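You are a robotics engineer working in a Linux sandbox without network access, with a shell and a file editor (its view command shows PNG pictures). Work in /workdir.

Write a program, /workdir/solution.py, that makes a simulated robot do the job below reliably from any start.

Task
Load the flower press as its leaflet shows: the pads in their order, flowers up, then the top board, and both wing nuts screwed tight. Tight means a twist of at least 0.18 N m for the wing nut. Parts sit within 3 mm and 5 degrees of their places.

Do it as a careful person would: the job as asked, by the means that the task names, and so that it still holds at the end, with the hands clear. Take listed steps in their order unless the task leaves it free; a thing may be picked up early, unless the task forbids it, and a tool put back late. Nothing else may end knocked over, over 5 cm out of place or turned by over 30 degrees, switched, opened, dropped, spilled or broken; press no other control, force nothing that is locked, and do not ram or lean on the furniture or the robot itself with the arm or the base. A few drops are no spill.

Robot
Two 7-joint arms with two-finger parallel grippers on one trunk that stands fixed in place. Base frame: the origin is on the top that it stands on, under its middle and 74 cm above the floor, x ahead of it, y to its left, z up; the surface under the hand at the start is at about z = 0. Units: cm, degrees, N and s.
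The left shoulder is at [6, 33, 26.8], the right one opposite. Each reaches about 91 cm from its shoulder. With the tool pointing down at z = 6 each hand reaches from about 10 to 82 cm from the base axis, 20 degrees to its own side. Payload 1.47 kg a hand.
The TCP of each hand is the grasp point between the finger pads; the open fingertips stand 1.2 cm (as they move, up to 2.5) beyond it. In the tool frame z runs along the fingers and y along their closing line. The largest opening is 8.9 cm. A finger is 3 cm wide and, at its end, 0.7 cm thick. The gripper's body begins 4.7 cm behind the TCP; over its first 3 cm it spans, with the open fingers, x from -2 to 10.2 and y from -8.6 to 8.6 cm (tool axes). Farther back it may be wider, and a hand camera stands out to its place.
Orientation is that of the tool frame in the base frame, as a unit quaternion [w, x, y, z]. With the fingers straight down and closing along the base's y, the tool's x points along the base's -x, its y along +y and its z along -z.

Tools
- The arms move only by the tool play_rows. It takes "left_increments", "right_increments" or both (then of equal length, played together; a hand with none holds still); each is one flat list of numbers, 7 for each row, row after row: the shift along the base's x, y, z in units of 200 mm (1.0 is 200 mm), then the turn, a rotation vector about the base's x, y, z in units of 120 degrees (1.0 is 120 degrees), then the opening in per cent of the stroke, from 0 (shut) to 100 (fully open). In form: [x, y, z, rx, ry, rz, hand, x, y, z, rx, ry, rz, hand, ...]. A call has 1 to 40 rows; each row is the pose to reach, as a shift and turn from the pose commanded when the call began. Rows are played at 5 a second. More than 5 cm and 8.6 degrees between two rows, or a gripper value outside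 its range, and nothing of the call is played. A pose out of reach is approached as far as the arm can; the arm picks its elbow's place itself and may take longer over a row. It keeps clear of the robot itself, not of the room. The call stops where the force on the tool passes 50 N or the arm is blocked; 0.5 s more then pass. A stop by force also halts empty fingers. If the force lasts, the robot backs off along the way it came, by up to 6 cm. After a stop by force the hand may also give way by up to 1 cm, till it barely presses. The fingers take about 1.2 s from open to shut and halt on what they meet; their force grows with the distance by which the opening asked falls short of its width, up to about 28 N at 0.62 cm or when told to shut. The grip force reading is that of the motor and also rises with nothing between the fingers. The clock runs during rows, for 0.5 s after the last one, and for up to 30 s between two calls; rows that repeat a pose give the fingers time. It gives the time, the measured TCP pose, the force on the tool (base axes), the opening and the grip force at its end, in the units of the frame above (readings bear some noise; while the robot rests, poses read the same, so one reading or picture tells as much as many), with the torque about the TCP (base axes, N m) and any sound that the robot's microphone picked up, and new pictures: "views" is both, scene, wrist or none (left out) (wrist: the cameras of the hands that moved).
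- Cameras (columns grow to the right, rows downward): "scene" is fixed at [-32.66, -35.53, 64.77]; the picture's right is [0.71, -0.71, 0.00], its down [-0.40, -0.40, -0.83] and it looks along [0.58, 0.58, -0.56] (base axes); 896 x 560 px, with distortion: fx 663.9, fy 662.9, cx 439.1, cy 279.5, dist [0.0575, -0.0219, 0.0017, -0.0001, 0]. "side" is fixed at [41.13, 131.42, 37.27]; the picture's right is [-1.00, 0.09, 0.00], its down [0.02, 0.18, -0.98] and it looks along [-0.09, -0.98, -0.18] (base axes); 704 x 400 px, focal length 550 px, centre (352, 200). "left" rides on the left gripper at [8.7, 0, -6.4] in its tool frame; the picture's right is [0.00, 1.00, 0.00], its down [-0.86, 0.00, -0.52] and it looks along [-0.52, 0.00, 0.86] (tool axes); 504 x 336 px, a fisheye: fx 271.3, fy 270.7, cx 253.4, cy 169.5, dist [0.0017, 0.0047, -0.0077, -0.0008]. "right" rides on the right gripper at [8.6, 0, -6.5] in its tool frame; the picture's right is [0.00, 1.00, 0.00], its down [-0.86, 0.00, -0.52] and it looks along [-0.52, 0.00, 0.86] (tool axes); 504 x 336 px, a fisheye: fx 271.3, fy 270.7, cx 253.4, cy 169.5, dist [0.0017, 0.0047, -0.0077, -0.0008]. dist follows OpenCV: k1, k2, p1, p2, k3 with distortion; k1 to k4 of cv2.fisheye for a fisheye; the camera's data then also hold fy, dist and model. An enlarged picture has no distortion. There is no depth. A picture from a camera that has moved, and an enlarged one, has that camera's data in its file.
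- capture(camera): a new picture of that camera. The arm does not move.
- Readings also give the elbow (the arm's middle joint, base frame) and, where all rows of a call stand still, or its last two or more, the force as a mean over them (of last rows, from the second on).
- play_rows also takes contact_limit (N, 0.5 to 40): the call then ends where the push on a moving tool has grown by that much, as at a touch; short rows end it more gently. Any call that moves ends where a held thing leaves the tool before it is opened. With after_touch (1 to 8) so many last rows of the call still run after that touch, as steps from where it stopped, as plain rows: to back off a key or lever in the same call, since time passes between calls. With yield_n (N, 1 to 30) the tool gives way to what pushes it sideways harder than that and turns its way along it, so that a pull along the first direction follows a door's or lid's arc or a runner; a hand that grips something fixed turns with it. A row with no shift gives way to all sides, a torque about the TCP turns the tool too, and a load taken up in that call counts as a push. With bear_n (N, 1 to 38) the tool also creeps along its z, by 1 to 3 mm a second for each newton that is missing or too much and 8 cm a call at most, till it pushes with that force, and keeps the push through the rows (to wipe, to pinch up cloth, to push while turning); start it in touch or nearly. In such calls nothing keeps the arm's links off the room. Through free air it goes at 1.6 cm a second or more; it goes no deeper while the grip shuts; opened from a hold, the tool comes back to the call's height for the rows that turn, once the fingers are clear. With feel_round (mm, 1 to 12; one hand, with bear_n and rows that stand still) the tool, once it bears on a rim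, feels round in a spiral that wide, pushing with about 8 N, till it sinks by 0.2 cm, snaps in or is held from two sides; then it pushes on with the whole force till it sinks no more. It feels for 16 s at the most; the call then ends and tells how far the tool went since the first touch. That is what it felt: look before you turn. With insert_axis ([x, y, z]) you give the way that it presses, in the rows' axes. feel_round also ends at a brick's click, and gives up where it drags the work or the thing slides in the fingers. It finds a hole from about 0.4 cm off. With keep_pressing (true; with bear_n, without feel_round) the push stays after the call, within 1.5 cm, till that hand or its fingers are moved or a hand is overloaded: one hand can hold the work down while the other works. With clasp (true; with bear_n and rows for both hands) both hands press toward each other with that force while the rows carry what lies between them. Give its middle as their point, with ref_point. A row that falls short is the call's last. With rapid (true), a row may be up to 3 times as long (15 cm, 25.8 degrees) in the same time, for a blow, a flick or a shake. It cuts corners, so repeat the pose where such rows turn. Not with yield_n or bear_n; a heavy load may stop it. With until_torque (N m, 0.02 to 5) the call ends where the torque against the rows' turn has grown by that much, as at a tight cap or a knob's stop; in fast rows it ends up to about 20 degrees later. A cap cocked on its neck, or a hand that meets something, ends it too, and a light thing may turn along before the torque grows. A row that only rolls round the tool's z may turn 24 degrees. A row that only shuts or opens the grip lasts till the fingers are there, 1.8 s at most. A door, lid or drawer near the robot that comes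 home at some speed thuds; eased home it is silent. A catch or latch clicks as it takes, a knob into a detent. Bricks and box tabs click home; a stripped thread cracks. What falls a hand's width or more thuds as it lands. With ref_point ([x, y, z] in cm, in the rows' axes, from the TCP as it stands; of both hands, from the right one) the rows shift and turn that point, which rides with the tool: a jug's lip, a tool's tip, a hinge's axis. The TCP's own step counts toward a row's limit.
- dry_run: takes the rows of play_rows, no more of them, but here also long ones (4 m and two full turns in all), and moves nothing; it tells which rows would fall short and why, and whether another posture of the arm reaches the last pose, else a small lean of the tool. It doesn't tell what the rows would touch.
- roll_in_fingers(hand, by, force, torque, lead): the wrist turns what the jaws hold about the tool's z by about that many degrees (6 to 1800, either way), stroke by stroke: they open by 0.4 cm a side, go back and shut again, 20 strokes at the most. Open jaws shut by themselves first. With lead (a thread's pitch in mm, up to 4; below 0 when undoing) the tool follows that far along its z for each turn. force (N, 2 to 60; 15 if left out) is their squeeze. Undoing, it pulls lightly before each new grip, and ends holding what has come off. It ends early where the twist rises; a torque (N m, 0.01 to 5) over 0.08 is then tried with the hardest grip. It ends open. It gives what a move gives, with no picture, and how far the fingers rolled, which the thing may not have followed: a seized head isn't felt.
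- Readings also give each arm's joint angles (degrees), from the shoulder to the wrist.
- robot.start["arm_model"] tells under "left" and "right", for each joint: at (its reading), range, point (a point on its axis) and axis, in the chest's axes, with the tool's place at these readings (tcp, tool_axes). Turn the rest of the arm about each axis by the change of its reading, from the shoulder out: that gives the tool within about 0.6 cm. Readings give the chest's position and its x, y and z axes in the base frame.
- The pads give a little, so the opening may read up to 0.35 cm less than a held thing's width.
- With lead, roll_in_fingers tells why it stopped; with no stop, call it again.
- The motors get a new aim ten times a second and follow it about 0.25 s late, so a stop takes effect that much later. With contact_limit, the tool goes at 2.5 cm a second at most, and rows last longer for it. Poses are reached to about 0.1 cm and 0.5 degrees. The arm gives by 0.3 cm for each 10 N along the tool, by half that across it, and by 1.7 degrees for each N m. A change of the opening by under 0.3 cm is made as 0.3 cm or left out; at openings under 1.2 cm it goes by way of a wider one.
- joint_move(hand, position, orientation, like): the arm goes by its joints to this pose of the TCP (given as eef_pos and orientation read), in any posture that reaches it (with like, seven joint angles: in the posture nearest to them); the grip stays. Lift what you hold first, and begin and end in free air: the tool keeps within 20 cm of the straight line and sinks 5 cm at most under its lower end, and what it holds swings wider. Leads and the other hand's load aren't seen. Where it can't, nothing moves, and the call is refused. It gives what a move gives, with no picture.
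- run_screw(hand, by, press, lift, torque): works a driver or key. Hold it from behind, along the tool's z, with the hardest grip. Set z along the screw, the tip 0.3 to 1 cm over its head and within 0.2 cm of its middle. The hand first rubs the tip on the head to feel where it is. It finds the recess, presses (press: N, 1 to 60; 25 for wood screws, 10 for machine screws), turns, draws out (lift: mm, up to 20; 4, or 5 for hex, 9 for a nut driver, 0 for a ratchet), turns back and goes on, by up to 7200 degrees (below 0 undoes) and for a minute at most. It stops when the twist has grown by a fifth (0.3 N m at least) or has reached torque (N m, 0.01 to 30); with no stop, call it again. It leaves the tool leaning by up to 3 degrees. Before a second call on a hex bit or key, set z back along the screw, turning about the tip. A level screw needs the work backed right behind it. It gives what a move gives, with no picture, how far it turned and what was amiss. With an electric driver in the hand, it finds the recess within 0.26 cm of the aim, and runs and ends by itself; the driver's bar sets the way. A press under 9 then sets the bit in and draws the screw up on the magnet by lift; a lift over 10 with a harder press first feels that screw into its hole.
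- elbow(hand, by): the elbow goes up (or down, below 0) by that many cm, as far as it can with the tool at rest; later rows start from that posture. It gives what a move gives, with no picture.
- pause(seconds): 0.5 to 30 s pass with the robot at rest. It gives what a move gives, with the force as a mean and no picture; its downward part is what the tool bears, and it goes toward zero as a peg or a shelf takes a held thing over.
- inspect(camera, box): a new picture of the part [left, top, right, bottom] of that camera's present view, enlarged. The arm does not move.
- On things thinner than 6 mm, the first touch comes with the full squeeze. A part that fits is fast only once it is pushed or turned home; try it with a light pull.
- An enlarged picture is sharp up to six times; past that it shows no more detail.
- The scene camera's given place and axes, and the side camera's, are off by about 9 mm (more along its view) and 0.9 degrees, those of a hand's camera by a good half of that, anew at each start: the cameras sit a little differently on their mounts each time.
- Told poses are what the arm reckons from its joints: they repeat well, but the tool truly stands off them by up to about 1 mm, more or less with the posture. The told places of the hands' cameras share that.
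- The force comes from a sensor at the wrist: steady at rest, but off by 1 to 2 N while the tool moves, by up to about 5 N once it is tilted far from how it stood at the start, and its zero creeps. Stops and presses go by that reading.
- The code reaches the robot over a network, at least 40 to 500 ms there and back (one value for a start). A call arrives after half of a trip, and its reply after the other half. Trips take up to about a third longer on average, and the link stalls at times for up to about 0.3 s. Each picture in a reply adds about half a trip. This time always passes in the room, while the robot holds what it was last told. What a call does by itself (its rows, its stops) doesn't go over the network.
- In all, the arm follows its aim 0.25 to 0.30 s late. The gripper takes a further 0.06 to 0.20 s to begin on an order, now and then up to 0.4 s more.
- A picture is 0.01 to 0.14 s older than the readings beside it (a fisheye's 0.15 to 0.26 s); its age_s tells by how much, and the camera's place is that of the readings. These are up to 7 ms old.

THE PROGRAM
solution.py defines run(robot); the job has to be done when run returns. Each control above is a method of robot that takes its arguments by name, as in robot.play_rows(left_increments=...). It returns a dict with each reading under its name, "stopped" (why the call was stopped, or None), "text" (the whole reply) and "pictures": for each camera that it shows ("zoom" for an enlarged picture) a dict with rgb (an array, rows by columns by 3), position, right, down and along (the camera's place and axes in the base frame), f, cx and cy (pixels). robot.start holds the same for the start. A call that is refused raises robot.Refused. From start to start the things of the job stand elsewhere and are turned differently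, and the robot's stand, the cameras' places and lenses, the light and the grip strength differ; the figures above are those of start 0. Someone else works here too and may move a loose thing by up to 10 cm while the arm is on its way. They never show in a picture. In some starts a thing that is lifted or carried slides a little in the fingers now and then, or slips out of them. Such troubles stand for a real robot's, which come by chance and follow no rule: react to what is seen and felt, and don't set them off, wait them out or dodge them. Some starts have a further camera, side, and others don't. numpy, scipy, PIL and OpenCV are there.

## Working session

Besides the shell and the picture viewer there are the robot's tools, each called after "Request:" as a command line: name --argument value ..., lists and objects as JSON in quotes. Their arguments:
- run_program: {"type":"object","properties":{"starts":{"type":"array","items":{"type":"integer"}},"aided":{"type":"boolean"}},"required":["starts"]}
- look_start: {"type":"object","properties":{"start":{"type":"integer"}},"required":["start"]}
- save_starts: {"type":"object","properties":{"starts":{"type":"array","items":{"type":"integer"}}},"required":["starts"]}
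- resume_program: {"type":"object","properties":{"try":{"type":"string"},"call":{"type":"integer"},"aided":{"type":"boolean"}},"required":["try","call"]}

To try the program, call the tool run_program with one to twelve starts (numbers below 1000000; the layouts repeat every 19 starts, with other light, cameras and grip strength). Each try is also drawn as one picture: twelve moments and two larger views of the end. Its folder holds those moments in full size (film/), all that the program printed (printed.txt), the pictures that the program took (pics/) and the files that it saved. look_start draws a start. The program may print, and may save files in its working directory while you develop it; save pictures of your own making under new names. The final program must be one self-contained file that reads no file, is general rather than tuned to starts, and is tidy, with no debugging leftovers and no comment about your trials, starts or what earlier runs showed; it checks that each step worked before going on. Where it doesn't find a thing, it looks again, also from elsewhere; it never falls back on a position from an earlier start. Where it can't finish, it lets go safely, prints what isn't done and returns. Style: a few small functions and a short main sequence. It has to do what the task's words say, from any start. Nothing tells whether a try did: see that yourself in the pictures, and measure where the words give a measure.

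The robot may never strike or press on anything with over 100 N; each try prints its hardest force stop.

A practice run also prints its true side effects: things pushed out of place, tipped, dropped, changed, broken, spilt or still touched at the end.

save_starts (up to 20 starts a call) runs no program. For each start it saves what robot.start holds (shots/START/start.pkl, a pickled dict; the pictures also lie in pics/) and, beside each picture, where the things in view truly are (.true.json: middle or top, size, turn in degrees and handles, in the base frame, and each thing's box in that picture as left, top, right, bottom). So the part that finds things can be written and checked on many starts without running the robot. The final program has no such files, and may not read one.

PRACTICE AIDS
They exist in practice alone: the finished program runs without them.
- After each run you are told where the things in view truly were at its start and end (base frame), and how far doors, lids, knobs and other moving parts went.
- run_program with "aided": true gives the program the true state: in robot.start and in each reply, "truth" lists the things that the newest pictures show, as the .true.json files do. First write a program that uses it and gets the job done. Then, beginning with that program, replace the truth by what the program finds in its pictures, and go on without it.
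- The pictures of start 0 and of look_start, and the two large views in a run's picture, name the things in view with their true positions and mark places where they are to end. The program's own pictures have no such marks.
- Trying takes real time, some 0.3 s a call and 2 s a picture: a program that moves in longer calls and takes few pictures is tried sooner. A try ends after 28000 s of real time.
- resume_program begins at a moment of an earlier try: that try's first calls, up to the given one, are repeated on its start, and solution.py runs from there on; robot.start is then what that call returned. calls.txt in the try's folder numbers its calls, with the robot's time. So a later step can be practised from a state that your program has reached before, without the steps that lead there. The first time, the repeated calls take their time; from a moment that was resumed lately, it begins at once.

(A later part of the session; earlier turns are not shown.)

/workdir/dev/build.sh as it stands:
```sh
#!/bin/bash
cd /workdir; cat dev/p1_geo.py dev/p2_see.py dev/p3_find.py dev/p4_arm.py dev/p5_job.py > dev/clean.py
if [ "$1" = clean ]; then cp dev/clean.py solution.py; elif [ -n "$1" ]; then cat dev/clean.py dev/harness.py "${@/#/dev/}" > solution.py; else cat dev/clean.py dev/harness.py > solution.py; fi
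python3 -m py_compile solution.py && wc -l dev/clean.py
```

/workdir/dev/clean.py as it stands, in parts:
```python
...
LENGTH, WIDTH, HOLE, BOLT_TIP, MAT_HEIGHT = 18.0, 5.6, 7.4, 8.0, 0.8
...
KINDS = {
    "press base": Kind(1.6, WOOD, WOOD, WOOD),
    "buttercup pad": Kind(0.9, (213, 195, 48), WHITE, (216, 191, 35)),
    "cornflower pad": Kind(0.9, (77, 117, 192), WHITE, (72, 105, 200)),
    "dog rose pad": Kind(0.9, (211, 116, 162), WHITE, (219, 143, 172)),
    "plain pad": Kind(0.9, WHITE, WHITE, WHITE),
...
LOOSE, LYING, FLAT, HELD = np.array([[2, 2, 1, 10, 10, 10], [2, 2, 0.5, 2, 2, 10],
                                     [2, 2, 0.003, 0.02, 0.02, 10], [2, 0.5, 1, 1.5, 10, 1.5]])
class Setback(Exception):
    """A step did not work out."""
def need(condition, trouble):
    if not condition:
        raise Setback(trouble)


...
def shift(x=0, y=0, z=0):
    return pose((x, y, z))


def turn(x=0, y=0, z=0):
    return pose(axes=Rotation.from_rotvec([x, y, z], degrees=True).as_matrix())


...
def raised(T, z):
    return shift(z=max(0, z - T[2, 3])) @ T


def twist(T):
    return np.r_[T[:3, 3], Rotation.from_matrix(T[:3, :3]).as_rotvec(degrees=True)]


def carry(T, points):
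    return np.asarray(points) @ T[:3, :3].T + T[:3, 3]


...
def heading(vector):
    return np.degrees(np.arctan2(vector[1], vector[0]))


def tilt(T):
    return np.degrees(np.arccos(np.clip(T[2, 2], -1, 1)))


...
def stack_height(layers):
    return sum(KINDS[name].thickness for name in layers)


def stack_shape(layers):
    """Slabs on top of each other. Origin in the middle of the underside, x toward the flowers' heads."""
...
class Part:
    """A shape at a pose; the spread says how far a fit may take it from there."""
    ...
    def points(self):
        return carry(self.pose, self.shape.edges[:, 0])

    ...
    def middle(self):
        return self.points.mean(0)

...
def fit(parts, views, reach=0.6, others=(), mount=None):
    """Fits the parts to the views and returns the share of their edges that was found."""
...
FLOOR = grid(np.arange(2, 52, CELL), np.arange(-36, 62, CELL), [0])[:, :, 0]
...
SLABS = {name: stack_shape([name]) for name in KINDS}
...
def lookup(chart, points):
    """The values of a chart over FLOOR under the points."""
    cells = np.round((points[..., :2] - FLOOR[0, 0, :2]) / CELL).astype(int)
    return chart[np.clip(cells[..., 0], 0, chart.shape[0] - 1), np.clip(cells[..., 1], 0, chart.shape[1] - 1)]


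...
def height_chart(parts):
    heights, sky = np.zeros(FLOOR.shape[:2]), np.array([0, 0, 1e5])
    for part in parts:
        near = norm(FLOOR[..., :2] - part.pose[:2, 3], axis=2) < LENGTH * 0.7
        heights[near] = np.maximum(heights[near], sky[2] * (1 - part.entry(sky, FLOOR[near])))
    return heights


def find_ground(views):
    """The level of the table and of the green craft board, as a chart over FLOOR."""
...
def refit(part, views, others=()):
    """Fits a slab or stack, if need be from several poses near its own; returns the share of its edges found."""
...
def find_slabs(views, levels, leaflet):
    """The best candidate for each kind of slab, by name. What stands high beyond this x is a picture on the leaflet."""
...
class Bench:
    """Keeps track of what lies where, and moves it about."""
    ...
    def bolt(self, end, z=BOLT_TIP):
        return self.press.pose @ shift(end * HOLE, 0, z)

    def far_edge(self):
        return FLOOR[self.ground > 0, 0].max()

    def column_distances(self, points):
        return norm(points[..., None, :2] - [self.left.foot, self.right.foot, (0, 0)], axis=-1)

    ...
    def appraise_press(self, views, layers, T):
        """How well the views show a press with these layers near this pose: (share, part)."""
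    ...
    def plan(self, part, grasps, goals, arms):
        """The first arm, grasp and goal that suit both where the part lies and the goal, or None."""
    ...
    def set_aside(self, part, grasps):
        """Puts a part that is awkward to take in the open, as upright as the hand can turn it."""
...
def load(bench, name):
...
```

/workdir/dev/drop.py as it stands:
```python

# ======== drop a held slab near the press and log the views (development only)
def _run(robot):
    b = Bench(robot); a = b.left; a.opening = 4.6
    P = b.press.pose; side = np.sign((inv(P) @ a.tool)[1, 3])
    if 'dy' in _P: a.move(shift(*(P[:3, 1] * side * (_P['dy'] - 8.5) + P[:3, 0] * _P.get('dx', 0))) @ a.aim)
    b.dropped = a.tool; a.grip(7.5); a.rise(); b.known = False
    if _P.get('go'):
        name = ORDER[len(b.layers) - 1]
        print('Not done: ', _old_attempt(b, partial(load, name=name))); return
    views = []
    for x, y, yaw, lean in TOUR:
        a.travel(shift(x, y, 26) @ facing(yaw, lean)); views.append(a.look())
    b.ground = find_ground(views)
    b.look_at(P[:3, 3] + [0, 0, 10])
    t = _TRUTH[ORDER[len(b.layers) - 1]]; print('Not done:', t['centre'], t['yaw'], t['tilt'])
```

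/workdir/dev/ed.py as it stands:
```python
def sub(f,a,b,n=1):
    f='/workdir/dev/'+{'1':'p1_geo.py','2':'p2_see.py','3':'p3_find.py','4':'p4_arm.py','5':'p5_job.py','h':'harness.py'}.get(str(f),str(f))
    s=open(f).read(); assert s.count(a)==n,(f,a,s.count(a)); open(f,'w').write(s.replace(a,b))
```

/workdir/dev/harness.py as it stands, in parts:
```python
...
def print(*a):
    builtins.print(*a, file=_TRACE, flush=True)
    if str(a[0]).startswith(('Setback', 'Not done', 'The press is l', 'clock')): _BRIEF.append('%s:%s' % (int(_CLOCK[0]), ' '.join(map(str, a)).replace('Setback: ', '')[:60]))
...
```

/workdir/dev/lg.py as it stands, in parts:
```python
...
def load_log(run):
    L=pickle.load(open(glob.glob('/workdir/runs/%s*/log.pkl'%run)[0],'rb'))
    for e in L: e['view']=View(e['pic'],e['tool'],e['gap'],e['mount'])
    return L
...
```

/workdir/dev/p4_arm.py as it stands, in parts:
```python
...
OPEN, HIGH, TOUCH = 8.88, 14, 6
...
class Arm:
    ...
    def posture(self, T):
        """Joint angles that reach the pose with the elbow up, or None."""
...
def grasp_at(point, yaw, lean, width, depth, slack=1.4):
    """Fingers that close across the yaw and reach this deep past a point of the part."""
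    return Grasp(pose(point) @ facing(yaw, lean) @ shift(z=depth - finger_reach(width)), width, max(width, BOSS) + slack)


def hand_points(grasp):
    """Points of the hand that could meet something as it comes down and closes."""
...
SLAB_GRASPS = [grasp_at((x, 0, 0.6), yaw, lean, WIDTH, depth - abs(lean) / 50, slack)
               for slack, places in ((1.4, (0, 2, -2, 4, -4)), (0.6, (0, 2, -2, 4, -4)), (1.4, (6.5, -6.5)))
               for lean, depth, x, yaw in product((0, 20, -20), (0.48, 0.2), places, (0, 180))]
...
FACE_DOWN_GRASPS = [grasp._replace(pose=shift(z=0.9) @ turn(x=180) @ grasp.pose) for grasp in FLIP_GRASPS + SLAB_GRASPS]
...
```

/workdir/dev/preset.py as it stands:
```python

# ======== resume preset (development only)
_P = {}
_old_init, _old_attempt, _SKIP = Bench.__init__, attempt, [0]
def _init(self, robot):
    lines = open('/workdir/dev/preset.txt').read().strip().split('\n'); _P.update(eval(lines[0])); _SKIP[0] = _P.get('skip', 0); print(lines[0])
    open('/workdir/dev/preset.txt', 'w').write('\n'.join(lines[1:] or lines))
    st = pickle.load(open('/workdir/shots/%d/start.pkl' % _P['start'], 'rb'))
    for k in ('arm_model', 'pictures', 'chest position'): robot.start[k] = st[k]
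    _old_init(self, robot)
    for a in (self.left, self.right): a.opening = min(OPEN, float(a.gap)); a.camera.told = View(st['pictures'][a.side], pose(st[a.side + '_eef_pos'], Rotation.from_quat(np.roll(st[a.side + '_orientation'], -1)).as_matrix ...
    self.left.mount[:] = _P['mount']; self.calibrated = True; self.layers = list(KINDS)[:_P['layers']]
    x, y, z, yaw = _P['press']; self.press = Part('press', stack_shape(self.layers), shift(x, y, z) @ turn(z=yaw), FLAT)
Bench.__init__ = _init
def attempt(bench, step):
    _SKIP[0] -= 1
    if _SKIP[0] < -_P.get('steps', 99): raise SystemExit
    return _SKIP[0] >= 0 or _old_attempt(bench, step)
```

```bash
cd /workdir/dev && ls /workdir/runs | tail -15; cat tr.sh; ./tr.sh 031_start60 200 | head -80; cat t61.py; cat t62.py; cat lg.py ed.py
```

```text
019_start65
019_start69
019_start70
019_start74
021_start57
022_start57
023_start57
024_start57
025_start57
026_start57
027_start57
028_start57
029_start57
030_start57
031_start60
#!/bin/bash
# brief trace
grep -v "travel<\|pic [0-9]\|find_nut\|wing n \[\|move<rise<look" /workdir/runs/$1*/trace.txt | sed 's/J \[[^]]*\]//; s/the force on the tool changed.*/touch/' | cut -c1-${2:-170}
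{'start': 60, 'layers': 5, 'press': (32.14, -24.62, 0, 5), 'mount': [-0.7031, -0.1865, -0.5844, -0.0931, 0.1654, -0.0187], 'go': 1}
   . 360.9 l grip<<module> [ 31.95 -24.63  11.46] yaw 5 lean 0 F [0.2 0.1 0.6] Mz 0.00 gap 7.56   
   . 362.0 l move<rise [ 31.96 -24.64  14.03] yaw 5 lean 0 F [-0.1 -0.3  0. ] Mz 0.00 gap 7.56   
405.6 find_tumbled [14.2s] top bo [ 31.45 -24.25   8.57] y5 t100 err [-0.45 -0.55  0.67] y-0.4 t58
Setback: the press is not to be seen as it should be
   . 422.8 l grip<release<let_go [ 27.87 -32.03  21.98] yaw 155 lean 0 F [0.2 0.1 0.2] Mz 0.00 gap 8.85   
   . 423.7 r grip<release<let_go [ 51.52 -33.01  49.85] yaw -0 lean 10 F [ 0.  -0.1  0.2] Mz 0.01 gap 8.88   
Setback: the press is not to be seen as it should be
   . 464.9 l grip<release<let_go [28.78 18.85 26.02] yaw 204 lean 13 F [0.1 0.  0.7] Mz 0.00 gap 8.85   
   . 465.8 r grip<release<let_go [ 51.52 -33.01  49.85] yaw -0 lean 10 F [-0.2  0.1  0.1] Mz 0.01 gap 8.88   
506.7 find_tumbled [18.4s] top bo [ 32.01 -23.55   7.95] y5 t54 err [0.11 0.15 0.05] y-0.5 t58
Setback: the press is not to be seen as it should be
   . 528.7 l grip<release<let_go [ 28.05 -30.59  21.97] yaw 194 lean 0 F [0.2 0.4 0.3] Mz 0.00 gap 8.85   
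   . 529.6 r grip<release<let_go [ 51.52 -33.    49.83] yaw -0 lean 10 F [-0.4 -0.3 -0.1] Mz 0.01 gap 8.88   
Setback: the press is not to be seen as it should be
   . 570.5 l grip<release<let_go [28.06 19.97 25.99] yaw 202 lean 18 F [0.  0.  0.4] Mz -0.01 gap 8.85   
   . 571.4 r grip<release<let_go [ 51.51 -33.01  49.84] yaw -0 lean 10 F [-0.4 -0.1  0.3] Mz 0.03 gap 8.88   
Setback: the press is not to be seen as it should be
   . 607.7 l grip<release<let_go [26.93 17.86 25.99] yaw 218 lean 19 F [ 0.1 -0.1  0.5] Mz 0.00 gap 8.85   
   . 608.6 r grip<release<let_go [ 51.51 -33.02  49.84] yaw -0 lean 10 F [-0.3  0.   0.1] Mz 0.02 gap 8.88   
647.7 find_tumbled [18.6s] top bo [ 32.08 -23.69   7.9 ] y5 t58 err [0.18 0.01 0.  ] y0.3 t58
647.7 appraise_press [1.5s] 5 0.73 press [ 32.16 -24.64   4.  ] y5 t0 F err [ 0.16  0.06 -0.  ] y-0.0 t0
680.2 survey [31.1s] mount [-0.7  -0.19 -0.58 -0.09  0.17 -0.02] layers 5
      press [ 32.16 -24.64   4.  ] y5 t0 F err [ 0.16  0.06 -0.  ] y-0.0 t0
      top bo [ 32.08 -23.69   7.9 ] y5 t58 err [0.18 0.01 0.  ] y0.3 t58
680.2 plan [0.1s] top board none
680.2 plan [0.4s] top board none
680.2 plan [0.1s] top board left grasp [-0.02 -2.84  2.4  57.68  2.44 -5.  ] w0.0 goal [ 32.12 -16.2    7.58] y5 t58
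   . 682.9 l move<rise<approach<drag [20.02 -3.76 13.97] yaw 183 lean 0 F [-0.1  0.1  0.1] Mz 0.00 gap 8.85   
   . 685.0 l grip<approach<drag<relocate [20.   -3.8  14.02] yaw 183 lean 0 F [0.1 0.3 0.1] Mz 0.01 gap 0.00   
691.3 look_again [0.1s] top bo [ 31.99 -23.71   7.33] y5 t56 err [ 0.09 -0.01 -0.57] y0.3 t58
   . 693.5 l feel<approach<drag<relocate [ 32.04 -23.81  13.69] yaw -0 lean 1 F [-0.1  0.2  0.7] Mz 0.01 gap 0.00   
   . 695.4 l feel<drag<relocate<set_aside [ 32.07 -23.84  11.89] yaw -0 lean 1 F [0.3 0.5 1.3] Mz 0.01 gap 0.00  row 6 (left hand): touch
   . 700.3 l drag<relocate<set_aside<load [ 32.15 -15.84  10.29] yaw -0 lean 0 F [ 0.3 -0.1  0.4] Mz 0.01 gap 0.00   
   . 701.6 l grip<release<drag<relocate [ 32.13 -15.85  10.28] yaw -0 lean 0 F [ 0.4 -0.2  0.5] Mz 0.01 gap 1.79   
   . 702.7 l move<rise<release<drag [ 32.04 -15.82  13.94] yaw -0 lean 0 F [0.1 0.3 0.1] Mz 0.01 gap 1.79   
702.7 load [1.3s] ==> False {'name': 'top board'}
747.7 find_tumbled [19.7s] top bo [ 32.08 -23.61   7.86] y5 t57 err [ 0.18  0.09 -0.04] y-0.1 t58
747.7 appraise_press [3.0s] 5 0.60 press [ 32.13 -24.55   4.  ] y5 t0 F err [ 0.13  0.15 -0.  ] y0.1 t0
782.0 survey [34.7s] mount [-0.7  -0.19 -0.58 -0.09  0.17 -0.02] layers 5
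      press [ 32.13 -24.55   4.  ] y5 t0 F err [ 0.13  0.15 -0.  ] y0.1 t0
      top bo [ 32.08 -23.61   7.86] y5 t57 err [ 0.18  0.09 -0.04] y-0.1 t58
782.0 plan [0.1s] top board none
782.0 plan [0.4s] top board none
782.0 plan [0.1s] top board left grasp [-0.02 -2.9   2.5  56.79  2.09 -4.65] w0.0 goal [ 32.12 -16.11   7.53] y5 t57
   . 784.7 l move<rise<approach<drag [ 14.28 -11.1   13.97] yaw 164 lean 0 F [0.3 0.2 0.2] Mz 0.00 gap 1.79   
   . 786.0 l grip<approach<drag<relocate [ 14.28 -11.1   14.  ] yaw 164 lean 0 F [0.3 0.1 0.3] Mz -0.01 gap 0.00   
791.6 look_again [0.1s] top bo [ 32.02 -23.67   7.23] y5 t56 err [ 0.12  0.03 -0.67] y-0.1 t58
   . 793.9 l feel<approach<drag<relocate [ 32.03 -23.83  13.77] yaw -0 lean 1 F [0.2 0.  0.4] Mz 0.00 gap 0.00   
   . 795.8 l feel<drag<relocate<set_aside [ 32.09 -23.84  11.87] yaw -0 lean 1 F [0.3 0.7 1.1] Mz 0.00 gap 0.00  row 6 (left hand): touch
   . 800.7 l drag<relocate<set_aside<load [ 32.14 -15.71  10.39] yaw -0 lean 0 F [-0.1  0.   0.4] Mz 0.00 gap 0.00   
   . 802.0 l grip<release<drag<relocate [ 32.14 -15.72  10.39] yaw -0 lean 0 F [0.  0.2 0.2] Mz 0.00 gap 1.79   
   . 803.1 l move<rise<release<drag [ 32.09 -15.72  13.98] yaw 0 lean 0 F [0.  0.3 0.3] Mz 0.00 gap 1.79   
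803.1 load [1.3s] ==> False {'name': 'top board'}
848.2 find_tumbled [16.9s] top bo [ 32.04 -23.63   7.95] y5 t58 err [0.14 0.07 0.05] y-0.0 t58
848.2 appraise_press [2.8s] 5 0.65 press [ 32.17 -24.6    4.  ] y6 t0 F err [ 0.17  0.1  -0.  ] y0.5 t0
879.4 survey [28.9s] mount [-0.7  -0.19 -0.58 -0.09  0.17 -0.02] layers 5
      press [ 32.17 -24.6    4.  ] y6 t0 F err [ 0.17  0.1  -0.  ] y0.5 t0
      top bo [ 32.04 -23.63   7.95] y5 t58 err [0.14 0.07 0.05] y-0.0 t58
879.4 plan [0.1s] top board none
879.4 plan [0.4s] top board none
879.4 plan [0.1s] top board left grasp [-0.01 -2.93  2.46 57.49  2.37 -4.62] w0.0 goal [ 32.08 -16.13   7.62] y5 t58
   . 882.1 l move<rise<approach<drag [ 14.26 -11.88  14.  ] yaw 184 lean 0 F [ 0.  -0.1  0.1] Mz 0.00 gap 1.79   
   . 883.4 l grip<approach<drag<relocate [ 14.27 -11.88  14.01] yaw 184 lean 0 F [0.  0.1 0.1] Mz 0.00 gap 0.00   
888.6 look_again [0.1s] top bo [ 32.   -23.67   7.27] y5 t56 err [ 0.1   0.03 -0.63] y-0.2 t58
   . 891.0 l feel<approach<drag<relocate [ 32.05 -23.82  13.79] yaw -0 lean 2 F [0.  0.2 0.3] Mz 0.00 gap 0.00   
   . 893.1 l feel<drag<relocate<set_aside [ 32.05 -23.88  11.87] yaw -0 lean 1 F [0.4 0.  2.1] Mz 0.00 gap 0.00  row 7 (left hand): touch
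   . 898.0 l drag<relocate<set_aside<load [ 32.05 -15.77  10.47] yaw -0 lean 0 F [0.1 0.1 0.4] Mz 0.00 gap 0.00   
   . 899.3 l grip<release<drag<relocate [ 32.05 -15.78  10.47] yaw -0 lean 0 F [-0.2  0.1  0.5] Mz 0.00 gap 1.79   
   . 900.4 l move<rise<release<drag [ 32.07 -15.75  14.04] yaw -0 lean 0 F [0.3 0.4 0.2] Mz 0.00 gap 1.79   
900.4 load [1.3s] ==> False {'name': 'top board'}
945.6 find_tumbled [17.9s] top bo [ 32.05 -23.64   7.86] y5 t57 err [ 0.15  0.06 -0.04] y0.0 t58
Setback: the press is not to be seen as it should be
   . 967.0 l grip<release<let_go [ 29.62 -31.17  22.08] yaw 163 lean 0 F [0.4 0.1 0.3] Mz -0.01 gap 4.79   
   . 967.9 r grip<release<let_go [ 51.5  -32.97  49.81] yaw -0 lean 10 F [-0.3  0.   0. ] Mz 0.02 gap 8.88   
1017.6 find_tumbled [18.8s] top bo [ 32.03 -23.64   7.92] y5 t57 err [0.13 0.06 0.02] y-0.2 t58
1017.6 appraise_press [2.0s] 5 0.64 press [ 32.27 -25.3    4.  ] y5 t0 F err [ 0.27 -0.6  -0.  ] y0.0 t0
1052.5 survey [34.4s] mount [-0.7  -0.19 -0.58 -0.09  0.17 -0.02] layers 5
      press [ 32.27 -25.3    4.  ] y5 t0 F err [ 0.27 -0.6  -0.  ] y0.0 t0
      top bo [ 32.03 -23.64   7.92] y5 t57 err [0.13 0.06 0.02] y-0.2 t58
from lg import *
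import time
def find_tumbled(views, name, spot, ground, others):
    thickness, heights, options = KINDS[name].thickness, np.maximum(ground, height_chart(others)), []
    turns = [turn(z=yaw) @ turn(x=roll) for yaw in range(0, 180, 4) for roll in range(0, 360, 20)]
    for z in (1, 3, 5.5, 8):
        for score, T in search(views[-1], SLABS[name], [shift(*spot[:2], z) @ T for T in turns], 12, 0.25, 400):
            slab = Part(name, SLABS[name], T)
            clear = slab.points[:, 2] - lookup(heights, slab.points)
            if np.percentile(clear, 10) > -1.5 and clear.min() < 1.5 and all(abs(slab.points - o.points).max() > 1 for _, o in options):
                options.append((score, slab))
    print(len(options))
    found = []
    for score, slab in ranked(options)[:40]:
        fit([slab], views, 0.8, others)
        misfit, _, slab.pose = min((identify(views, slab.pose @ face, [slab, *others], [name]) for face in (shift(z=thickness), turn(x=180))), key=itemgetter(0))
        share = fit([slab], views, 0.4, others)
        clear = slab.points[:, 2] - lookup(heights, slab.points)
        found.append((share - 2 * misfit, slab, score, share, misfit, np.percentile(clear, 10), clear.min()))
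    for m, s, *r in ranked(found)[:4]: print('   %.2f'%m, s.middle, round(heading(s.pose[:,0])), round(tilt(s.pose)), np.array(r))
    return ranked(found)[0][1]
if __name__=='__main__':
  ims=[]
  for r in list(range(21,29))+[60]:
    if r<60:
        L=load_log('%03d_start57'%r); views=[e['view'] for e in L]; n=1 if r<25 else 5; P=shift(27.96,-23.05)@turn(z=-61); spot=carry(P,[0,3,0])
    else:
        L=load_log('019_start60'); views=[L[k]['view'] for k in (37,38,40,41,39)]; n=5; P=shift(32.14,-24.62)@turn(z=5); spot=P[:3,3]
    layers=list(KINDS)[:n]; name=list(KINDS)[n]; press=Part('press',stack_shape(layers),P,FLAT); ground=find_ground(views)
    sl=find_slabs(views[:5],{1.6,stack_height(layers)})
    print(r,name,'flat finder:',[(p.middle,round(tilt(p.pose))) for k,p in sl.items() if k==name])
    t=time.time(); s=find_tumbled(views,name,spot,ground,[press]+[p for k,p in sl.items() if k not in layers and k!=name]); print('  %.1fs'%(time.time()-t))
    ims.append(draw(views[-1],[s,press],1))
  save(ims,'/workdir/v/a.png',3)
from lg import *
import time
L=load_log('031_start60')
idx=[i for i,e in enumerate(L) if e['tag'].startswith('look<survey') and (i==0 or not L[i-1]['tag'].startswith('look<survey'))]
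layers=list(KINDS)[:5]; P=shift(32.14,-24.62)@turn(z=5)
true=Part('top board',SLABS['top board'],shift(32.03,-23.65,7.9)@turn(z=5)@turn(x=-58)@shift(z=-0.6))
ims=[]
for i in idx[:6]:
    j=i
    while j<len(L) and j-i<7 and (L[j]['tag'].startswith('look<survey') and j-i<5 or 'find_dropped' in L[j]['tag']): j+=1
    views=[e['view'] for e in L[i:j]]; ground=find_ground(views[:5])
    sl=find_slabs(views[:5],{1.6,5.2},FLOOR[ground>0,0].max())
    print(i,j-i,[(k,p.middle,round(tilt(p.pose))) for k,p in sl.items()])
    press=Part('press',stack_shape(layers),P,FLAT)
    print('   true slab share %.2f'%fit([true],views,0.3),true.middle,tilt(true.pose),'press share %.2f'%settle(press,views,ground,[true]),press.pose[:3,3],press.spread is FLAT)
    if j-i==7 and len(ims)<4: ims+=[draw(v,[true,press],1.3) for v in views[-2:]]
save(ims,'/workdir/v/a.png',2)
import sys, pickle, glob
sys.path.insert(0,'/workdir/dev')
from clean import *
import clean
from PIL import Image
np.set_printoptions(precision=2, suppress=True, linewidth=220)
def load_log(run):
    L=pickle.load(open(glob.glob('/workdir/runs/%s*/log.pkl'%run)[0],'rb'))
    for e in L: e['view']=View(e['pic'],e['tool'],e['gap'],e['mount'])
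    return L
def draw(view,parts,scale=2,others=()):
    im=cv2.resize(np.uint8(view.lens['rgb']),None,fx=scale,fy=scale,interpolation=cv2.INTER_CUBIC)
    for p in parts:
        pts,_=p.shape.outline(p.pose,view.eye); W=carry(p.pose,pts); W=W[view.shows(W,[o for o in parts if o is not p])]
        for u,v in view.project(W): cv2.circle(im,(int(round((u+.5)*scale-.5)),int(round((v+.5)*scale-.5))),1,(255,0,255),-1)
    return im
def save(ims,path,cols=3):
    h=max(i.shape[0] for i in ims); w=max(i.shape[1] for i in ims); rows=-(-len(ims)//cols)
    M=np.zeros((rows*h,cols*w,3),np.uint8)
    for k,i in enumerate(ims): M[k//cols*h:k//cols*h+i.shape[0],k%cols*w:k%cols*w+i.shape[1]]=i
    Image.fromarray(M).save(path)
def sub(f,a,b,n=1):
    f='/workdir/dev/'+{'1':'p1_geo.py','2':'p2_see.py','3':'p3_find.py','4':'p4_arm.py','5':'p5_job.py','h':'harness.py'}.get(str(f),str(f))
    s=open(f).read(); assert s.count(a)==n,(f,a,s.count(a)); open(f,'w').write(s.replace(a,b))
```

```bash
cd /workdir/dev && cat > t63.py <<'E'
from lg import *
L=load_log('031_start60')
idx=[i for i,e in enumerate(L) if e['tag'].startswith('look<survey') and (i==0 or not L[i-1]['tag'].startswith('look<survey'))]
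for i in idx[:6]:
    j=i
    while j<len(L) and j-i<5 and L[j]['tag'].startswith('look<survey'): j+=1
    views=[e['view'] for e in L[i:j]]; ground=find_ground(views)
    fe=FLOOR[ground>0,0].max()
    sl=find_slabs(views,{1.6,5.2},99)
    print(i,j-i,fe,FLOOR[ground>0,1].min(),FLOOR[ground>0,1].max(),[(k,p.middle,round(tilt(p.pose)),round(fit([p],views,0.3),2)) for k,p in sl.items()])
E
python3 t63.py; python3 - <<'E'
import json,glob
for s in range(19):
    t=json.load(open('/workdir/shots/%d/pics/000_scene.true.json'%s)) if glob.glob('/workdir/shots/%d/pics/000_scene.true.json'%s) else None
    if t is None: print(glob.glob('/workdir/shots/%d/*'%s)); break
    t=t if isinstance(t,list) else t.get('things',t)
    print(s,[(a['name'][:5],[round(x) for x in a.get('centre',a.get('middle',a.get('top')))]) for a in t if a['name'][:4] not in ('wing',)])
E
```

```text
0 5 43.400000000000034 -3.9999999999995453 41.4000000000011 [('press base', array([ 30.59, -24.84,   7.13]), 3, np.float64(0.65))]
7 5 43.400000000000034 -4.199999999999548 41.4000000000011 [('press base', array([ 30.24, -25.67,   4.81]), 2, np.float64(0.67)), ('top board', array([48.18,  7.81,  3.72]), 3, np.float32(0.69))]
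19 5 43.400000000000034 -3.9999999999995453 41.4000000000011 [('top board', array([47.53,  7.63,  4.64]), 1, np.float32(0.67)), ('press base', array([ 30.03, -27.52,   4.09]), 7, np.float64(0.62))]
39 5 43.400000000000034 -4.199999999999548 41.4000000000011 [('top board', array([47.74,  7.51,  4.35]), 10, np.float32(0.64)), ('press base', array([ 30.1 , -28.83,   3.02]), 13, np.float64(0.68))]
49 5 43.400000000000034 -4.199999999999548 41.4000000000011 [('top board', array([47.5 ,  7.73,  4.89]), 8, np.float64(0.56))]
59 5 43.400000000000034 -3.9999999999995453 41.4000000000011 [('press base', array([ 30.77, -24.52,   7.38]), 2, np.float64(0.65)), ('top board', array([47.52,  7.75,  4.73]), 4, np.float32(0.6))]
0 [('press', [18, 19, 5]), ('butte', [34, 8, 1]), ('cornf', [34, 35, 1]), ('dog r', [34, 17, 1]), ('plain', [34, 26, 1]), ('top b', [38, -8, 1]), ('leafl', [55, 18, 13]), ('craft', [29, 18, 0]), ('welco', [62, -21, 2])]
1 [('press', [22, 31, 5]), ('butte', [38, 19, 1]), ('cornf', [38, 46, 1]), ('dog r', [18, -2, 0]), ('plain', [38, 37, 1]), ('top b', [38, 10, 1]), ('leafl', [60, 28, 13]), ('welco', [67, -11, 2]), ('craft', [33, 28, 0])]
2 [('press', [13, 17, 4]), ('butte', [33, 8, 1]), ('cornf', [34, 35, 1]), ('dog r', [34, 17, 1]), ('plain', [34, 26, 1]), ('top b', [36, -13, 1]), ('leafl', [55, 18, 13]), ('craft', [29, 18, 0]), ('welco', [62, -21, 2])]
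3 [('press', [15, 12, 5]), ('butte', [33, 9, 1]), ('cornf', [32, 36, 1]), ('dog r', [33, 18, 1]), ('plain', [33, 27, 1]), ('top b', [34, -9, 1]), ('leafl', [55, 18, 13]), ('craft', [28, 19, 0])]
4 [('press', [19, 18, 5]), ('butte', [38, 19, 1]), ('cornf', [38, 46, 1]), ('dog r', [38, 28, 1]), ('plain', [38, 37, 1]), ('top b', [38, 10, 1]), ('leafl', [60, 28, 13]), ('craft', [33, 28, 0])]
5 [('press', [16, -10, 4]), ('butte', [34, 8, 1]), ('cornf', [34, 35, 1]), ('dog r', [14, 18, 1]), ('plain', [34, 26, 1]), ('top b', [34, -1, 1]), ('leafl', [55, 18, 13]), ('craft', [29, 18, 0]), ('welco', [62, -21, 2])]
6 [('press', [22, 23, 5]), ('butte', [38, 12, 1]), ('cornf', [38, 39, 1]), ('dog r', [38, 21, 1]), ('plain', [38, 30, 1]), ('top b', [34, 2, 1]), ('craft', [33, 22, 0]), ('leafl', [60, 23, 13])]
7 [('press', [18, 19, 5]), ('butte', [34, 8, 1]), ('cornf', [34, 38, 1]), ('dog r', [34, 17, 1]), ('plain', [34, 26, 1]), ('top b', [31, -8, 1]), ('leafl', [55, 18, 13]), ('craft', [29, 18, 0]), ('welco', [62, -21, 2])]
8 [('press', [22, 34, 5]), ('butte', [38, 24, 1]), ('cornf', [37, 50, 1]), ('dog r', [38, 32, 1]), ('plain', [38, 42, 1]), ('top b', [37, 8, 1]), ('welco', [67, -6, 2]), ('craft', [33, 33, 0]), ('leafl', [60, 33, 13])]
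9 [('press', [21, 24, 5]), ('butte', [37, 14, 1]), ('cornf', [36, 41, 1]), ('dog r', [37, 23, 1]), ('plain', [36, 32, 1]), ('top b', [37, -2, 1]), ('leafl', [60, 23, 13]), ('craft', [32, 24, 0]), ('welco', [67, -16, 2])]
10 [('press', [23, 28, 5]), ('butte', [38, 17, 1]), ('cornf', [39, 44, 1]), ('dog r', [38, 26, 1]), ('plain', [38, 35, 1]), ('top b', [36, 2, 1]), ('leafl', [60, 28, 13]), ('craft', [33, 27, 0])]
11 [('press', [14, 18, 5]), ('butte', [34, 8, 1]), ('cornf', [34, 35, 1]), ('dog r', [34, 17, 1]), ('plain', [34, 26, 1]), ('top b', [30, -7, 1]), ('leafl', [55, 18, 13]), ('craft', [29, 18, 0]), ('welco', [62, -21, 2])]
12 [('press', [13, 18, 5]), ('butte', [33, 9, 1]), ('cornf', [33, 36, 1]), ('dog r', [33, 18, 1]), ('plain', [33, 27, 1]), ('top b', [34, -3, 1]), ('leafl', [55, 18, 13]), ('craft', [28, 18, 0])]
13 [('press', [19, 14, 5]), ('butte', [39, 13, 1]), ('cornf', [39, 40, 1]), ('dog r', [39, 22, 1]), ('plain', [39, 31, 1]), ('top b', [39, 4, 1]), ('leafl', [60, 23, 13]), ('craft', [34, 23, 0]), ('welco', [67, -16, 2])]
14 [('press', [18, 29, 5]), ('butte', [34, 19, 1]), ('cornf', [33, 46, 1]), ('dog r', [34, 28, 1]), ('plain', [34, 37, 1]), ('top b', [31, 3, 1]), ('leafl', [55, 28, 13]), ('craft', [29, 28, 0]), ('welco', [62, -11, 2])]
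15 [('press', [18, 33, 4]), ('butte', [39, 23, 1]), ('cornf', [39, 50, 1]), ('dog r', [39, 32, 1]), ('plain', [39, 41, 1]), ('top b', [38, 6, 1]), ('leafl', [60, 31, 13]), ('craft', [34, 33, 0]), ('welco', [67, -6, 2])]
16 [('press', [18, 20, 4]), ('butte', [39, 8, 1]), ('cornf', [39, 35, 1]), ('dog r', [39, 17, 1]), ('plain', [39, 26, 1]), ('top b', [39, -1, 1]), ('leafl', [60, 17, 13]), ('craft', [34, 18, 0]), ('welco', [67, -21, 2])]
17 [('press', [21, 34, 5]), ('butte', [38, 24, 1]), ('cornf', [38, 51, 1]), ('dog r', [38, 33, 1]), ('plain', [38, 42, 1]), ('top b', [32, 8, 1]), ('craft', [33, 33, 0]), ('welco', [67, -6, 2]), ('leafl', [60, 33, 13])]
18 [('press', [21, 22, 5]), ('butte', [37, 12, 1]), ('cornf', [36, 39, 1]), ('dog r', [37, 21, 1]), ('plain', [36, 30, 1]), ('top b', [36, -5, 1]), ('leafl', [60, 23, 13]), ('craft', [32, 22, 0]), ('welco', [67, -16, 2])]
```

```bash
cd /workdir/dev && cat > e10.py <<'E'
from ed import sub
sub(3,'''by name. What stands high beyond this x is a picture on the leaflet."""''','''by name. What shows beyond this x is a picture on the leaflet."""''')
sub(3,'''        printed = part.middle[0] > leaflet and part.middle[2] > 2.5
        if merit > 0.2 and not printed and part.name not in slabs and refit(part, views, list(slabs.values())) > 0.5:
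''','''        wanted = merit > 0.2 and part.middle[0] < leaflet and part.name not in slabs
        if wanted and refit(part, views, list(slabs.values())) > 0.5:
''')
sub(5,'stack_height(self.layers)}, self.far_edge())','stack_height(self.layers)}, self.far_edge() + 3)')
sub(5,'''        covered = lookup(height_chart(loose), press.points).max() > face[2, 3]
        return share * ((tallies or covered) and -0.25 < press.points[:, 2].min() < 2), press
''','''        return share * (tallies and -0.25 < press.points[:, 2].min() < 2), press
''')
sub(5,'''        """Finds the press with these layers, where it was or under a slab like its topmost."""
        starts = [self.press.pose] if self.press else []
        if layers[-1] in self.slabs:
            starts.append(self.slabs[layers[-1]].pose @ shift(z=-stack_height(layers[:-1])))
        for share, press in (self.appraise_press(views, layers, T) for T in starts if T[2, 3] > -0.4):
            if share > 0.5:
                self.layers, self.press = layers, press
                self.slabs = {name: slab for name, slab in self.slabs.items() if name not in layers}
                return
        raise Setback("the press is not to be seen as it should be")
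''','''        """Finds the press with these layers, where it was or under a slab like its topmost."""
        starts = [self.press.pose] if self.press else []
        if layers[-1] in self.slabs:
            starts.append(self.slabs[layers[-1]].pose @ shift(z=-stack_height(layers[:-1])))
        self.slabs = {name: slab for name, slab in self.slabs.items() if name not in layers}
        for share, press in (self.appraise_press(views, layers, T) for T in starts if T[2, 3] > -0.4):
            if share > 0.5:
                self.layers, self.press = layers, press
                return
        need(self.press and layers == self.layers and self.press_is_covered(), "the press is not to be seen as it should be")
''')
sub(5,'''        kind, loose = KINDS[layers[-1]], [slab for slab in self.slabs.values() if slab.name not in layers]
''','''        kind, loose = KINDS[layers[-1]], list(self.slabs.values())
''')
sub(5,'''    def obstacles(self, without=None):''','''    def press_is_covered(self):
        heights = lookup(height_chart(self.slabs.values()), self.press.points)
        return heights.max() > self.bolt(0, stack_height(self.layers))[2, 3]

    def obstacles(self, without=None):''')
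sub(5,'abs(T[2, 1]) < 0.55','abs(T[2, 1]) < 0.75')
sub(4,'''BOLT_GRASPS = [''','''EDGE_GRASPS = [grasp._replace(pose=shift(z=0.5) @ turn(x=side) @ grasp.pose) for side in (90, -90)
               for grasp in (grasp_at((x, 0, WIDTH / 2), yaw, 0, 0.95, 1.5) for x in (0, 4, -4) for yaw in (0, 180))]
BOLT_GRASPS = [''')
sub(5,'SLAB_GRASPS + FACE_DOWN_GRASPS)','SLAB_GRASPS + FACE_DOWN_GRASPS + EDGE_GRASPS)')
E
python3 e10.py && ./build.sh preset.py drop.py && cat > t64.py <<'E'
from lg import *
import pickle,time
class R:
    start=pickle.load(open('/workdir/shots/60/start.pkl','rb'))
b=Bench(R)
L=load_log('031_start60'); views=[e['view'] for e in L[:5]]; b.ground=find_ground(views)
b.layers=list(KINDS)[:5]; b.press=Part('press',stack_shape(b.layers),shift(32.14,-24.62)@turn(z=5),FLAT)
def show(self,part,grasps,goals):
    t=time.time(); p=self.plan(part,grasps,goals,(self.left,self.right))
    print('  %.1fs'%(time.time()-t), p and (p[0].side, p[1].width, twist(p[1].pose), p[2][:3,3], round(heading(p[2][:,0])), round(tilt(p[2]))))
Bench.relocate=show
for name,T in (('top board',shift(32.03,-23.65,7.9)@turn(z=5)@turn(x=-58)@shift(z=-0.6)),
               ('top board',shift(32.03,-25.65,7.9)@turn(z=5)@turn(x=58)@shift(z=-0.6)),
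               ('top board',shift(32.03,-23.65,7.9)@turn(z=5)@turn(x=-40)@shift(z=-0.6)),
               ('top board',shift(32.03,-23.65,7.9)@turn(z=5)@turn(x=-122)@shift(z=-0.6)),
               ('top board',shift(32.03,-18,2.8)@turn(z=5)@turn(x=-90)@shift(z=-0.6)),
               ('top board',shift(32.03,-20.3,2.8)@turn(z=5)@turn(x=-75)@shift(z=-0.6)),
               ('top board',shift(32.03,-20.3,2.8)@turn(z=5)@turn(x=105)@shift(z=-0.6)),
               ('top board',shift(32.03,-10.3,2.8)@turn(z=65)@turn(x=90)@shift(z=-0.6)),
               ('top board',shift(32.03,-10.3,.6)@turn(z=65)@turn(x=180)@shift(z=-0.6)),
               ):
    s=Part(name,SLABS[name],T); b.slabs={name:s}; print(round(tilt(T)),s.middle, b.press_is_covered())
    b.set_aside(s,SLAB_GRASPS + FACE_DOWN_GRASPS + EDGE_GRASPS)
E
python3 t64.py
```

```text
1242 dev/clean.py
58 [ 32.03 -23.65   7.9 ] True
  0.6s None
58 [ 32.03 -25.65   7.9 ] True
  0.4s ('left', 0.95, array([  -0.  ,    3.8 ,    0.5 ,    0.  ,  127.28, -127.28]), array([34.  ,  8.  ,  3.09]), 90, 55)
40 [ 32.03 -23.65   7.9 ] True
  1.1s ('left', 5.6, array([  0.  ,   0.  ,   2.28, 180.  ,   0.  ,   0.  ]), array([34. ,  8. ,  0.8]), 90, 0)
122 [ 32.03 -23.65   7.9 ] True
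  0.4s ('left', 0.95, array([  0. ,  -3.8,   0.5, -90. ,  -0. ,  -0. ]), array([34.  ,  8.  ,  3.09]), 90, 55)
90 [ 32.03 -18.     2.8 ] False
  0.4s ('left', 0.95, array([  0. ,  -3.8,   0.5, -90. ,  -0. ,  -0. ]), array([34.  ,  8.  ,  3.09]), 90, 55)
75 [ 32.03 -20.3    2.8 ] False
  0.6s None
105 [ 32.03 -20.3    2.8 ] False
  0.6s None
90 [ 32.03 -10.3    2.8 ] False
  0.5s ('left', 0.95, array([  -0.  ,    3.8 ,    0.5 ,    0.  ,  127.28, -127.28]), array([34.  ,  8.  ,  3.09]), 90, 55)
180 [ 32.03 -10.3    0.6 ] False
  10.3s ('left', 5.6, array([ 0.  , -0.  , -1.38, -0.  ,  0.  ,  0.  ]), array([34.,  8.,  2.]), 90, 180)
```

```bash
cd /workdir/dev && cat >> t64.py <<'E'
T=shift(32.03,-23.65,7.9)@turn(z=5)@turn(x=-58)@shift(z=-0.6); s=Part(name,SLABS[name],T); b.slabs={name:s}
h=b.obstacles(s)
for g in EDGE_GRASPS+SLAB_GRASPS[:2]:
    G=T@g.pose
    if G[2,2]>-0.4: continue
    pts=carry(G,hand_points(g))
    floor=np.maximum(lookup(h,pts)-0.05,1.4*(pts[:,0]-b.far_edge()-0.5))
    print(G[:3,3],G[:3,2],'clear',(pts[:,2]-floor).min().round(1),b.column_distances(pts).min(0),norm(pts-b.right_shoulder,axis=1).min().round(1),[(a.posture(G) is not None,a.posture(raised(G,HIGH)) is not None) for a in (b.left,b.right)])
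print(b.right.model['range'],b.left.model['range'])
E
python3 t64.py | tail -24
```

```text
  0.4s ('left', 0.95, array([  -0.  ,    3.8 ,    0.5 ,    0.  ,  127.28, -127.28]), array([34.  ,  8.  ,  3.09]), 90, 55)
180 [ 32.03 -10.3    0.6 ] False
  10.6s ('left', 5.6, array([ 0.  , -0.  , -1.38, -0.  ,  0.  ,  0.  ]), array([34.,  8.,  2.]), 90, 180)
[ 32.21 -25.74  11.07] [-0.05  0.53 -0.85] clear 2.6 [59.13 21.53 36.53] 23.0 [(False, False), (False, False)]
[ 32.21 -25.74  11.07] [-0.05  0.53 -0.85] clear 2.6 [59.13 16.55 34.95] 19.3 [(False, False), (False, False)]
[ 36.2  -25.39  11.07] [-0.05  0.53 -0.85] clear 2.6 [60.53 25.52 39.67] 26.7 [(False, False), (True, False)]
[ 36.2  -25.39  11.07] [-0.05  0.53 -0.85] clear 2.6 [60.53 20.55 37.34] 22.7 [(False, False), (True, False)]
[ 28.23 -26.09  11.07] [-0.05  0.53 -0.85] clear 2.6 [57.97 17.55 33.58] 19.4 [(False, False), (False, False)]
[ 28.23 -26.09  11.07] [-0.05  0.53 -0.85] clear 2.6 [57.97 12.55 32.87] 16.2 [(False, False), (False, False)]
[ 31.91 -22.23   8.79] [ 0.07 -0.84 -0.53] clear -0.9 [35.21 25.68 24.55] 25.3 [(True, True), (True, True)]
[ 31.91 -22.23   8.79] [ 0.07 -0.84 -0.53] clear -0.9 [35.21 19.97 24.55] 21.1 [(True, True), (True, True)]
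[[-175.  175.]
 [ -24.  118.]
 [-175.  175.]
 [  -3.  181.]
 [-175.  175.]
 [ -95.  178.]
 [-175.  175.]] [[-175.  175.]
 [-116.  118.]
 [-175.  175.]
 [  -3.  181.]
 [-175.  175.]
 [ -95.  178.]
 [-175.  175.]]
```

```bash
cd /workdir/dev && python3 - <<'E'
from ed import sub
sub(4,'''EDGE_GRASPS = [grasp._replace(pose=shift(z=0.5) @ turn(x=side) @ grasp.pose) for side in (90, -90)
               for grasp in (grasp_at((x, 0, WIDTH / 2), yaw, 0, 0.95, 1.5) for x in (0, 4, -4) for yaw in (0, 180))]
''','''EDGE_GRASPS = [grasp._replace(pose=shift(z=0.5) @ turn(x=side) @ turn(z=yaw) @ grasp.pose)
               for grasp in (grasp_at((0, 0, WIDTH / 2), 0, lean, 0.95, 1.5) for lean in (0, 20, -20, 40, -40, 55))
               for side, yaw in product((90, -90), (0, 180))]
''')
E
./build.sh preset.py drop.py; python3 t64.py
```

```text
1243 dev/clean.py
58 [ 32.03 -23.65   7.9 ] True
  0.8s ('right', 0.95, array([   0.34,   -3.74,    0.5 ,   20.53, -116.4 , -116.4 ]), array([34.  ,  8.  ,  3.09]), 90, 55)
58 [ 32.03 -25.65   7.9 ] True
  0.5s ('left', 0.95, array([  -0.  ,    3.8 ,    0.5 ,    0.  ,  127.28, -127.28]), array([34.  ,  8.  ,  3.09]), 90, 55)
40 [ 32.03 -23.65   7.9 ] True
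  1.1s ('left', 5.6, array([  0.  ,   0.  ,   2.28, 180.  ,   0.  ,   0.  ]), array([34. ,  8. ,  0.8]), 90, 0)
122 [ 32.03 -23.65   7.9 ] True
  0.5s ('left', 0.95, array([  0. ,  -3.8,   0.5, -90. ,  -0. ,  -0. ]), array([34.  ,  8.  ,  3.09]), 90, 55)
90 [ 32.03 -18.     2.8 ] False
  0.4s ('left', 0.95, array([  0. ,  -3.8,   0.5, -90. ,  -0. ,  -0. ]), array([34.  ,  8.  ,  3.09]), 90, 55)
75 [ 32.03 -20.3    2.8 ] False
  0.6s None
105 [ 32.03 -20.3    2.8 ] False
  0.5s None
90 [ 32.03 -10.3    2.8 ] False
  0.5s ('left', 0.95, array([  -0.  ,    3.8 ,    0.5 ,    0.  ,  127.28, -127.28]), array([34.  ,  8.  ,  3.09]), 90, 55)
180 [ 32.03 -10.3    0.6 ] False
  10.5s ('left', 5.6, array([ 0.  , -0.  , -1.38, -0.  ,  0.  ,  0.  ]), array([34.,  8.,  2.]), 90, 180)
[ 32.21 -25.74  11.07] [-0.05  0.53 -0.85] clear 2.6 [59.13 21.53 36.53] 23.0 [(False, False), (False, False)]
[ 32.21 -25.74  11.07] [-0.05  0.53 -0.85] clear 2.6 [59.13 16.55 34.95] 19.3 [(False, False), (False, False)]
[ 31.87 -25.74  11.02] [ 0.3   0.53 -0.8 ] clear 2.3 [58.05 13.74 34.79] 17.6 [(False, False), (False, False)]
[ 32.55 -25.68  11.02] [-0.38  0.47 -0.8 ] clear 2.3 [60.   19.11 37.79] 20.7 [(False, False), (True, True)]
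[ 32.55 -25.68  11.02] [-0.38  0.47 -0.8 ] clear 2.3 [60.   25.15 37.83] 27.1 [(False, False), (True, True)]
[ 31.87 -25.74  11.02] [ 0.3   0.53 -0.8 ] clear 2.3 [58.05 13.74 32.52] 17.6 [(False, False), (False, False)]
[ 31.56 -25.67  10.87] [ 0.6   0.46 -0.65] clear 2.1 [56.85  4.89 33.21] 11.3 [(True, True), (False, False)]
[ 32.84 -25.56  10.87] [-0.68  0.35 -0.65] clear 2.1 [60.54 22.6  37.95] 23.6 [(False, False), (True, True)]
[ 32.84 -25.56  10.87] [-0.68  0.35 -0.65] clear 2.1 [60.54 24.92 37.95] 28.5 [(False, False), (True, True)]
[ 31.56 -25.67  10.87] [ 0.6   0.46 -0.65] clear 2.1 [56.85  4.89 30.8 ] 11.3 [(True, True), (False, False)]
[ 31.38 -25.59  10.71] [ 0.79  0.37 -0.49] clear 2.1 [55.94  0.75 31.31] 6.7 [(True, True), (False, False)]
[ 33.01 -25.44  10.71] [-0.84  0.23 -0.49] clear -2.4 [60.15 24.91 38.17] 26.3 [(False, False), (True, True)]
[ 31.91 -22.23   8.79] [ 0.07 -0.84 -0.53] clear -0.9 [35.21 25.68 24.55] 25.3 [(True, True), (True, True)]
[ 31.91 -22.23   8.79] [ 0.07 -0.84 -0.53] clear -0.9 [35.21 19.97 24.55] 21.1 [(True, True), (True, True)]
[[-175.  175.]
 [ -24.  118.]
 [-175.  175.]
 [  -3.  181.]
 [-175.  175.]
 [ -95.  178.]
 [-175.  175.]] [[-175.  175.]
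 [-116.  118.]
 [-175.  175.]
 [  -3.  181.]
 [-175.  175.]
 [ -95.  178.]
 [-175.  175.]]
```

```bash
cd /workdir/dev && cat > preset.txt <<'E'
{'start':60,'layers':5,'press':(32.14,-24.62,0,5),'mount':[-0.7031,-0.1865,-0.5844,-0.0931,0.1654,-0.0187],'go':1}
E
```

```text
(no output)
```

Request:
resume_program --try "019_start60" --call 207 --aided true

```text
start 60: the program ran to its end; ended at 1243 s after 464 calls; force stops 0; side effects: none; picture: runs/032_start60/film.png
truly, at the start (base frame, cm): press base middle [14.7, 12.4, 4.7], turned 127.0 degrees; buttercup pad middle [33.3, 9.4, 1.3], turned 2.0 degrees; cornflower pad middle [32.5, 36.4, 1.3], turned 2.0 degrees; dog rose pad middle [33.1, 18.4, 1.3], turned 2.0 degrees; plain pad middle [32.8, 27.4, 1.3], turned 2.0 degrees; top board middle [34.5, -9.4, 1.1], turned -113.0 degrees; wing nut middle [15.8, -12.0, 1.1], turned -110.0 degrees; wing nut middle [22.0, -3.6, 1.9], turned -174.0 degrees; leaflet middle [55.1, 17.9, 13.3], turned -89.0 degrees; craft board middle [28.1, 18.6, 0.4], turned -88.0 degrees; welcome sign middle [61.7, -21.4, 2.5], turned -90.0 degrees
truly, at the end (base frame, cm): press base middle [32.0, -24.8, 4.0], turned -175.0 degrees; buttercup pad middle [32.0, -24.9, 2.0], turned 5.0 degrees; cornflower pad middle [32.0, -24.9, 2.9], turned 5.0 degrees; dog rose pad middle [32.0, -24.9, 3.8], turned 5.0 degrees; plain pad middle [32.0, -24.9, 4.7], turned 5.0 degrees; top board middle [32.0, -24.9, 5.8], turned 5.0 degrees; wing nut middle [15.8, -12.0, 1.1], turned -110.0 degrees; wing nut middle [22.0, -3.6, 1.9], turned -174.0 degrees; welcome sign middle [61.7, -21.4, 2.5], turned -90.0 degrees; ironing basket middle [51.7, -51.1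, 4.5], turned 0.0 degrees
559:no hand gets at the top board | 1243:Not done:  True | 1243:clock 1243.1 cpu 209
```

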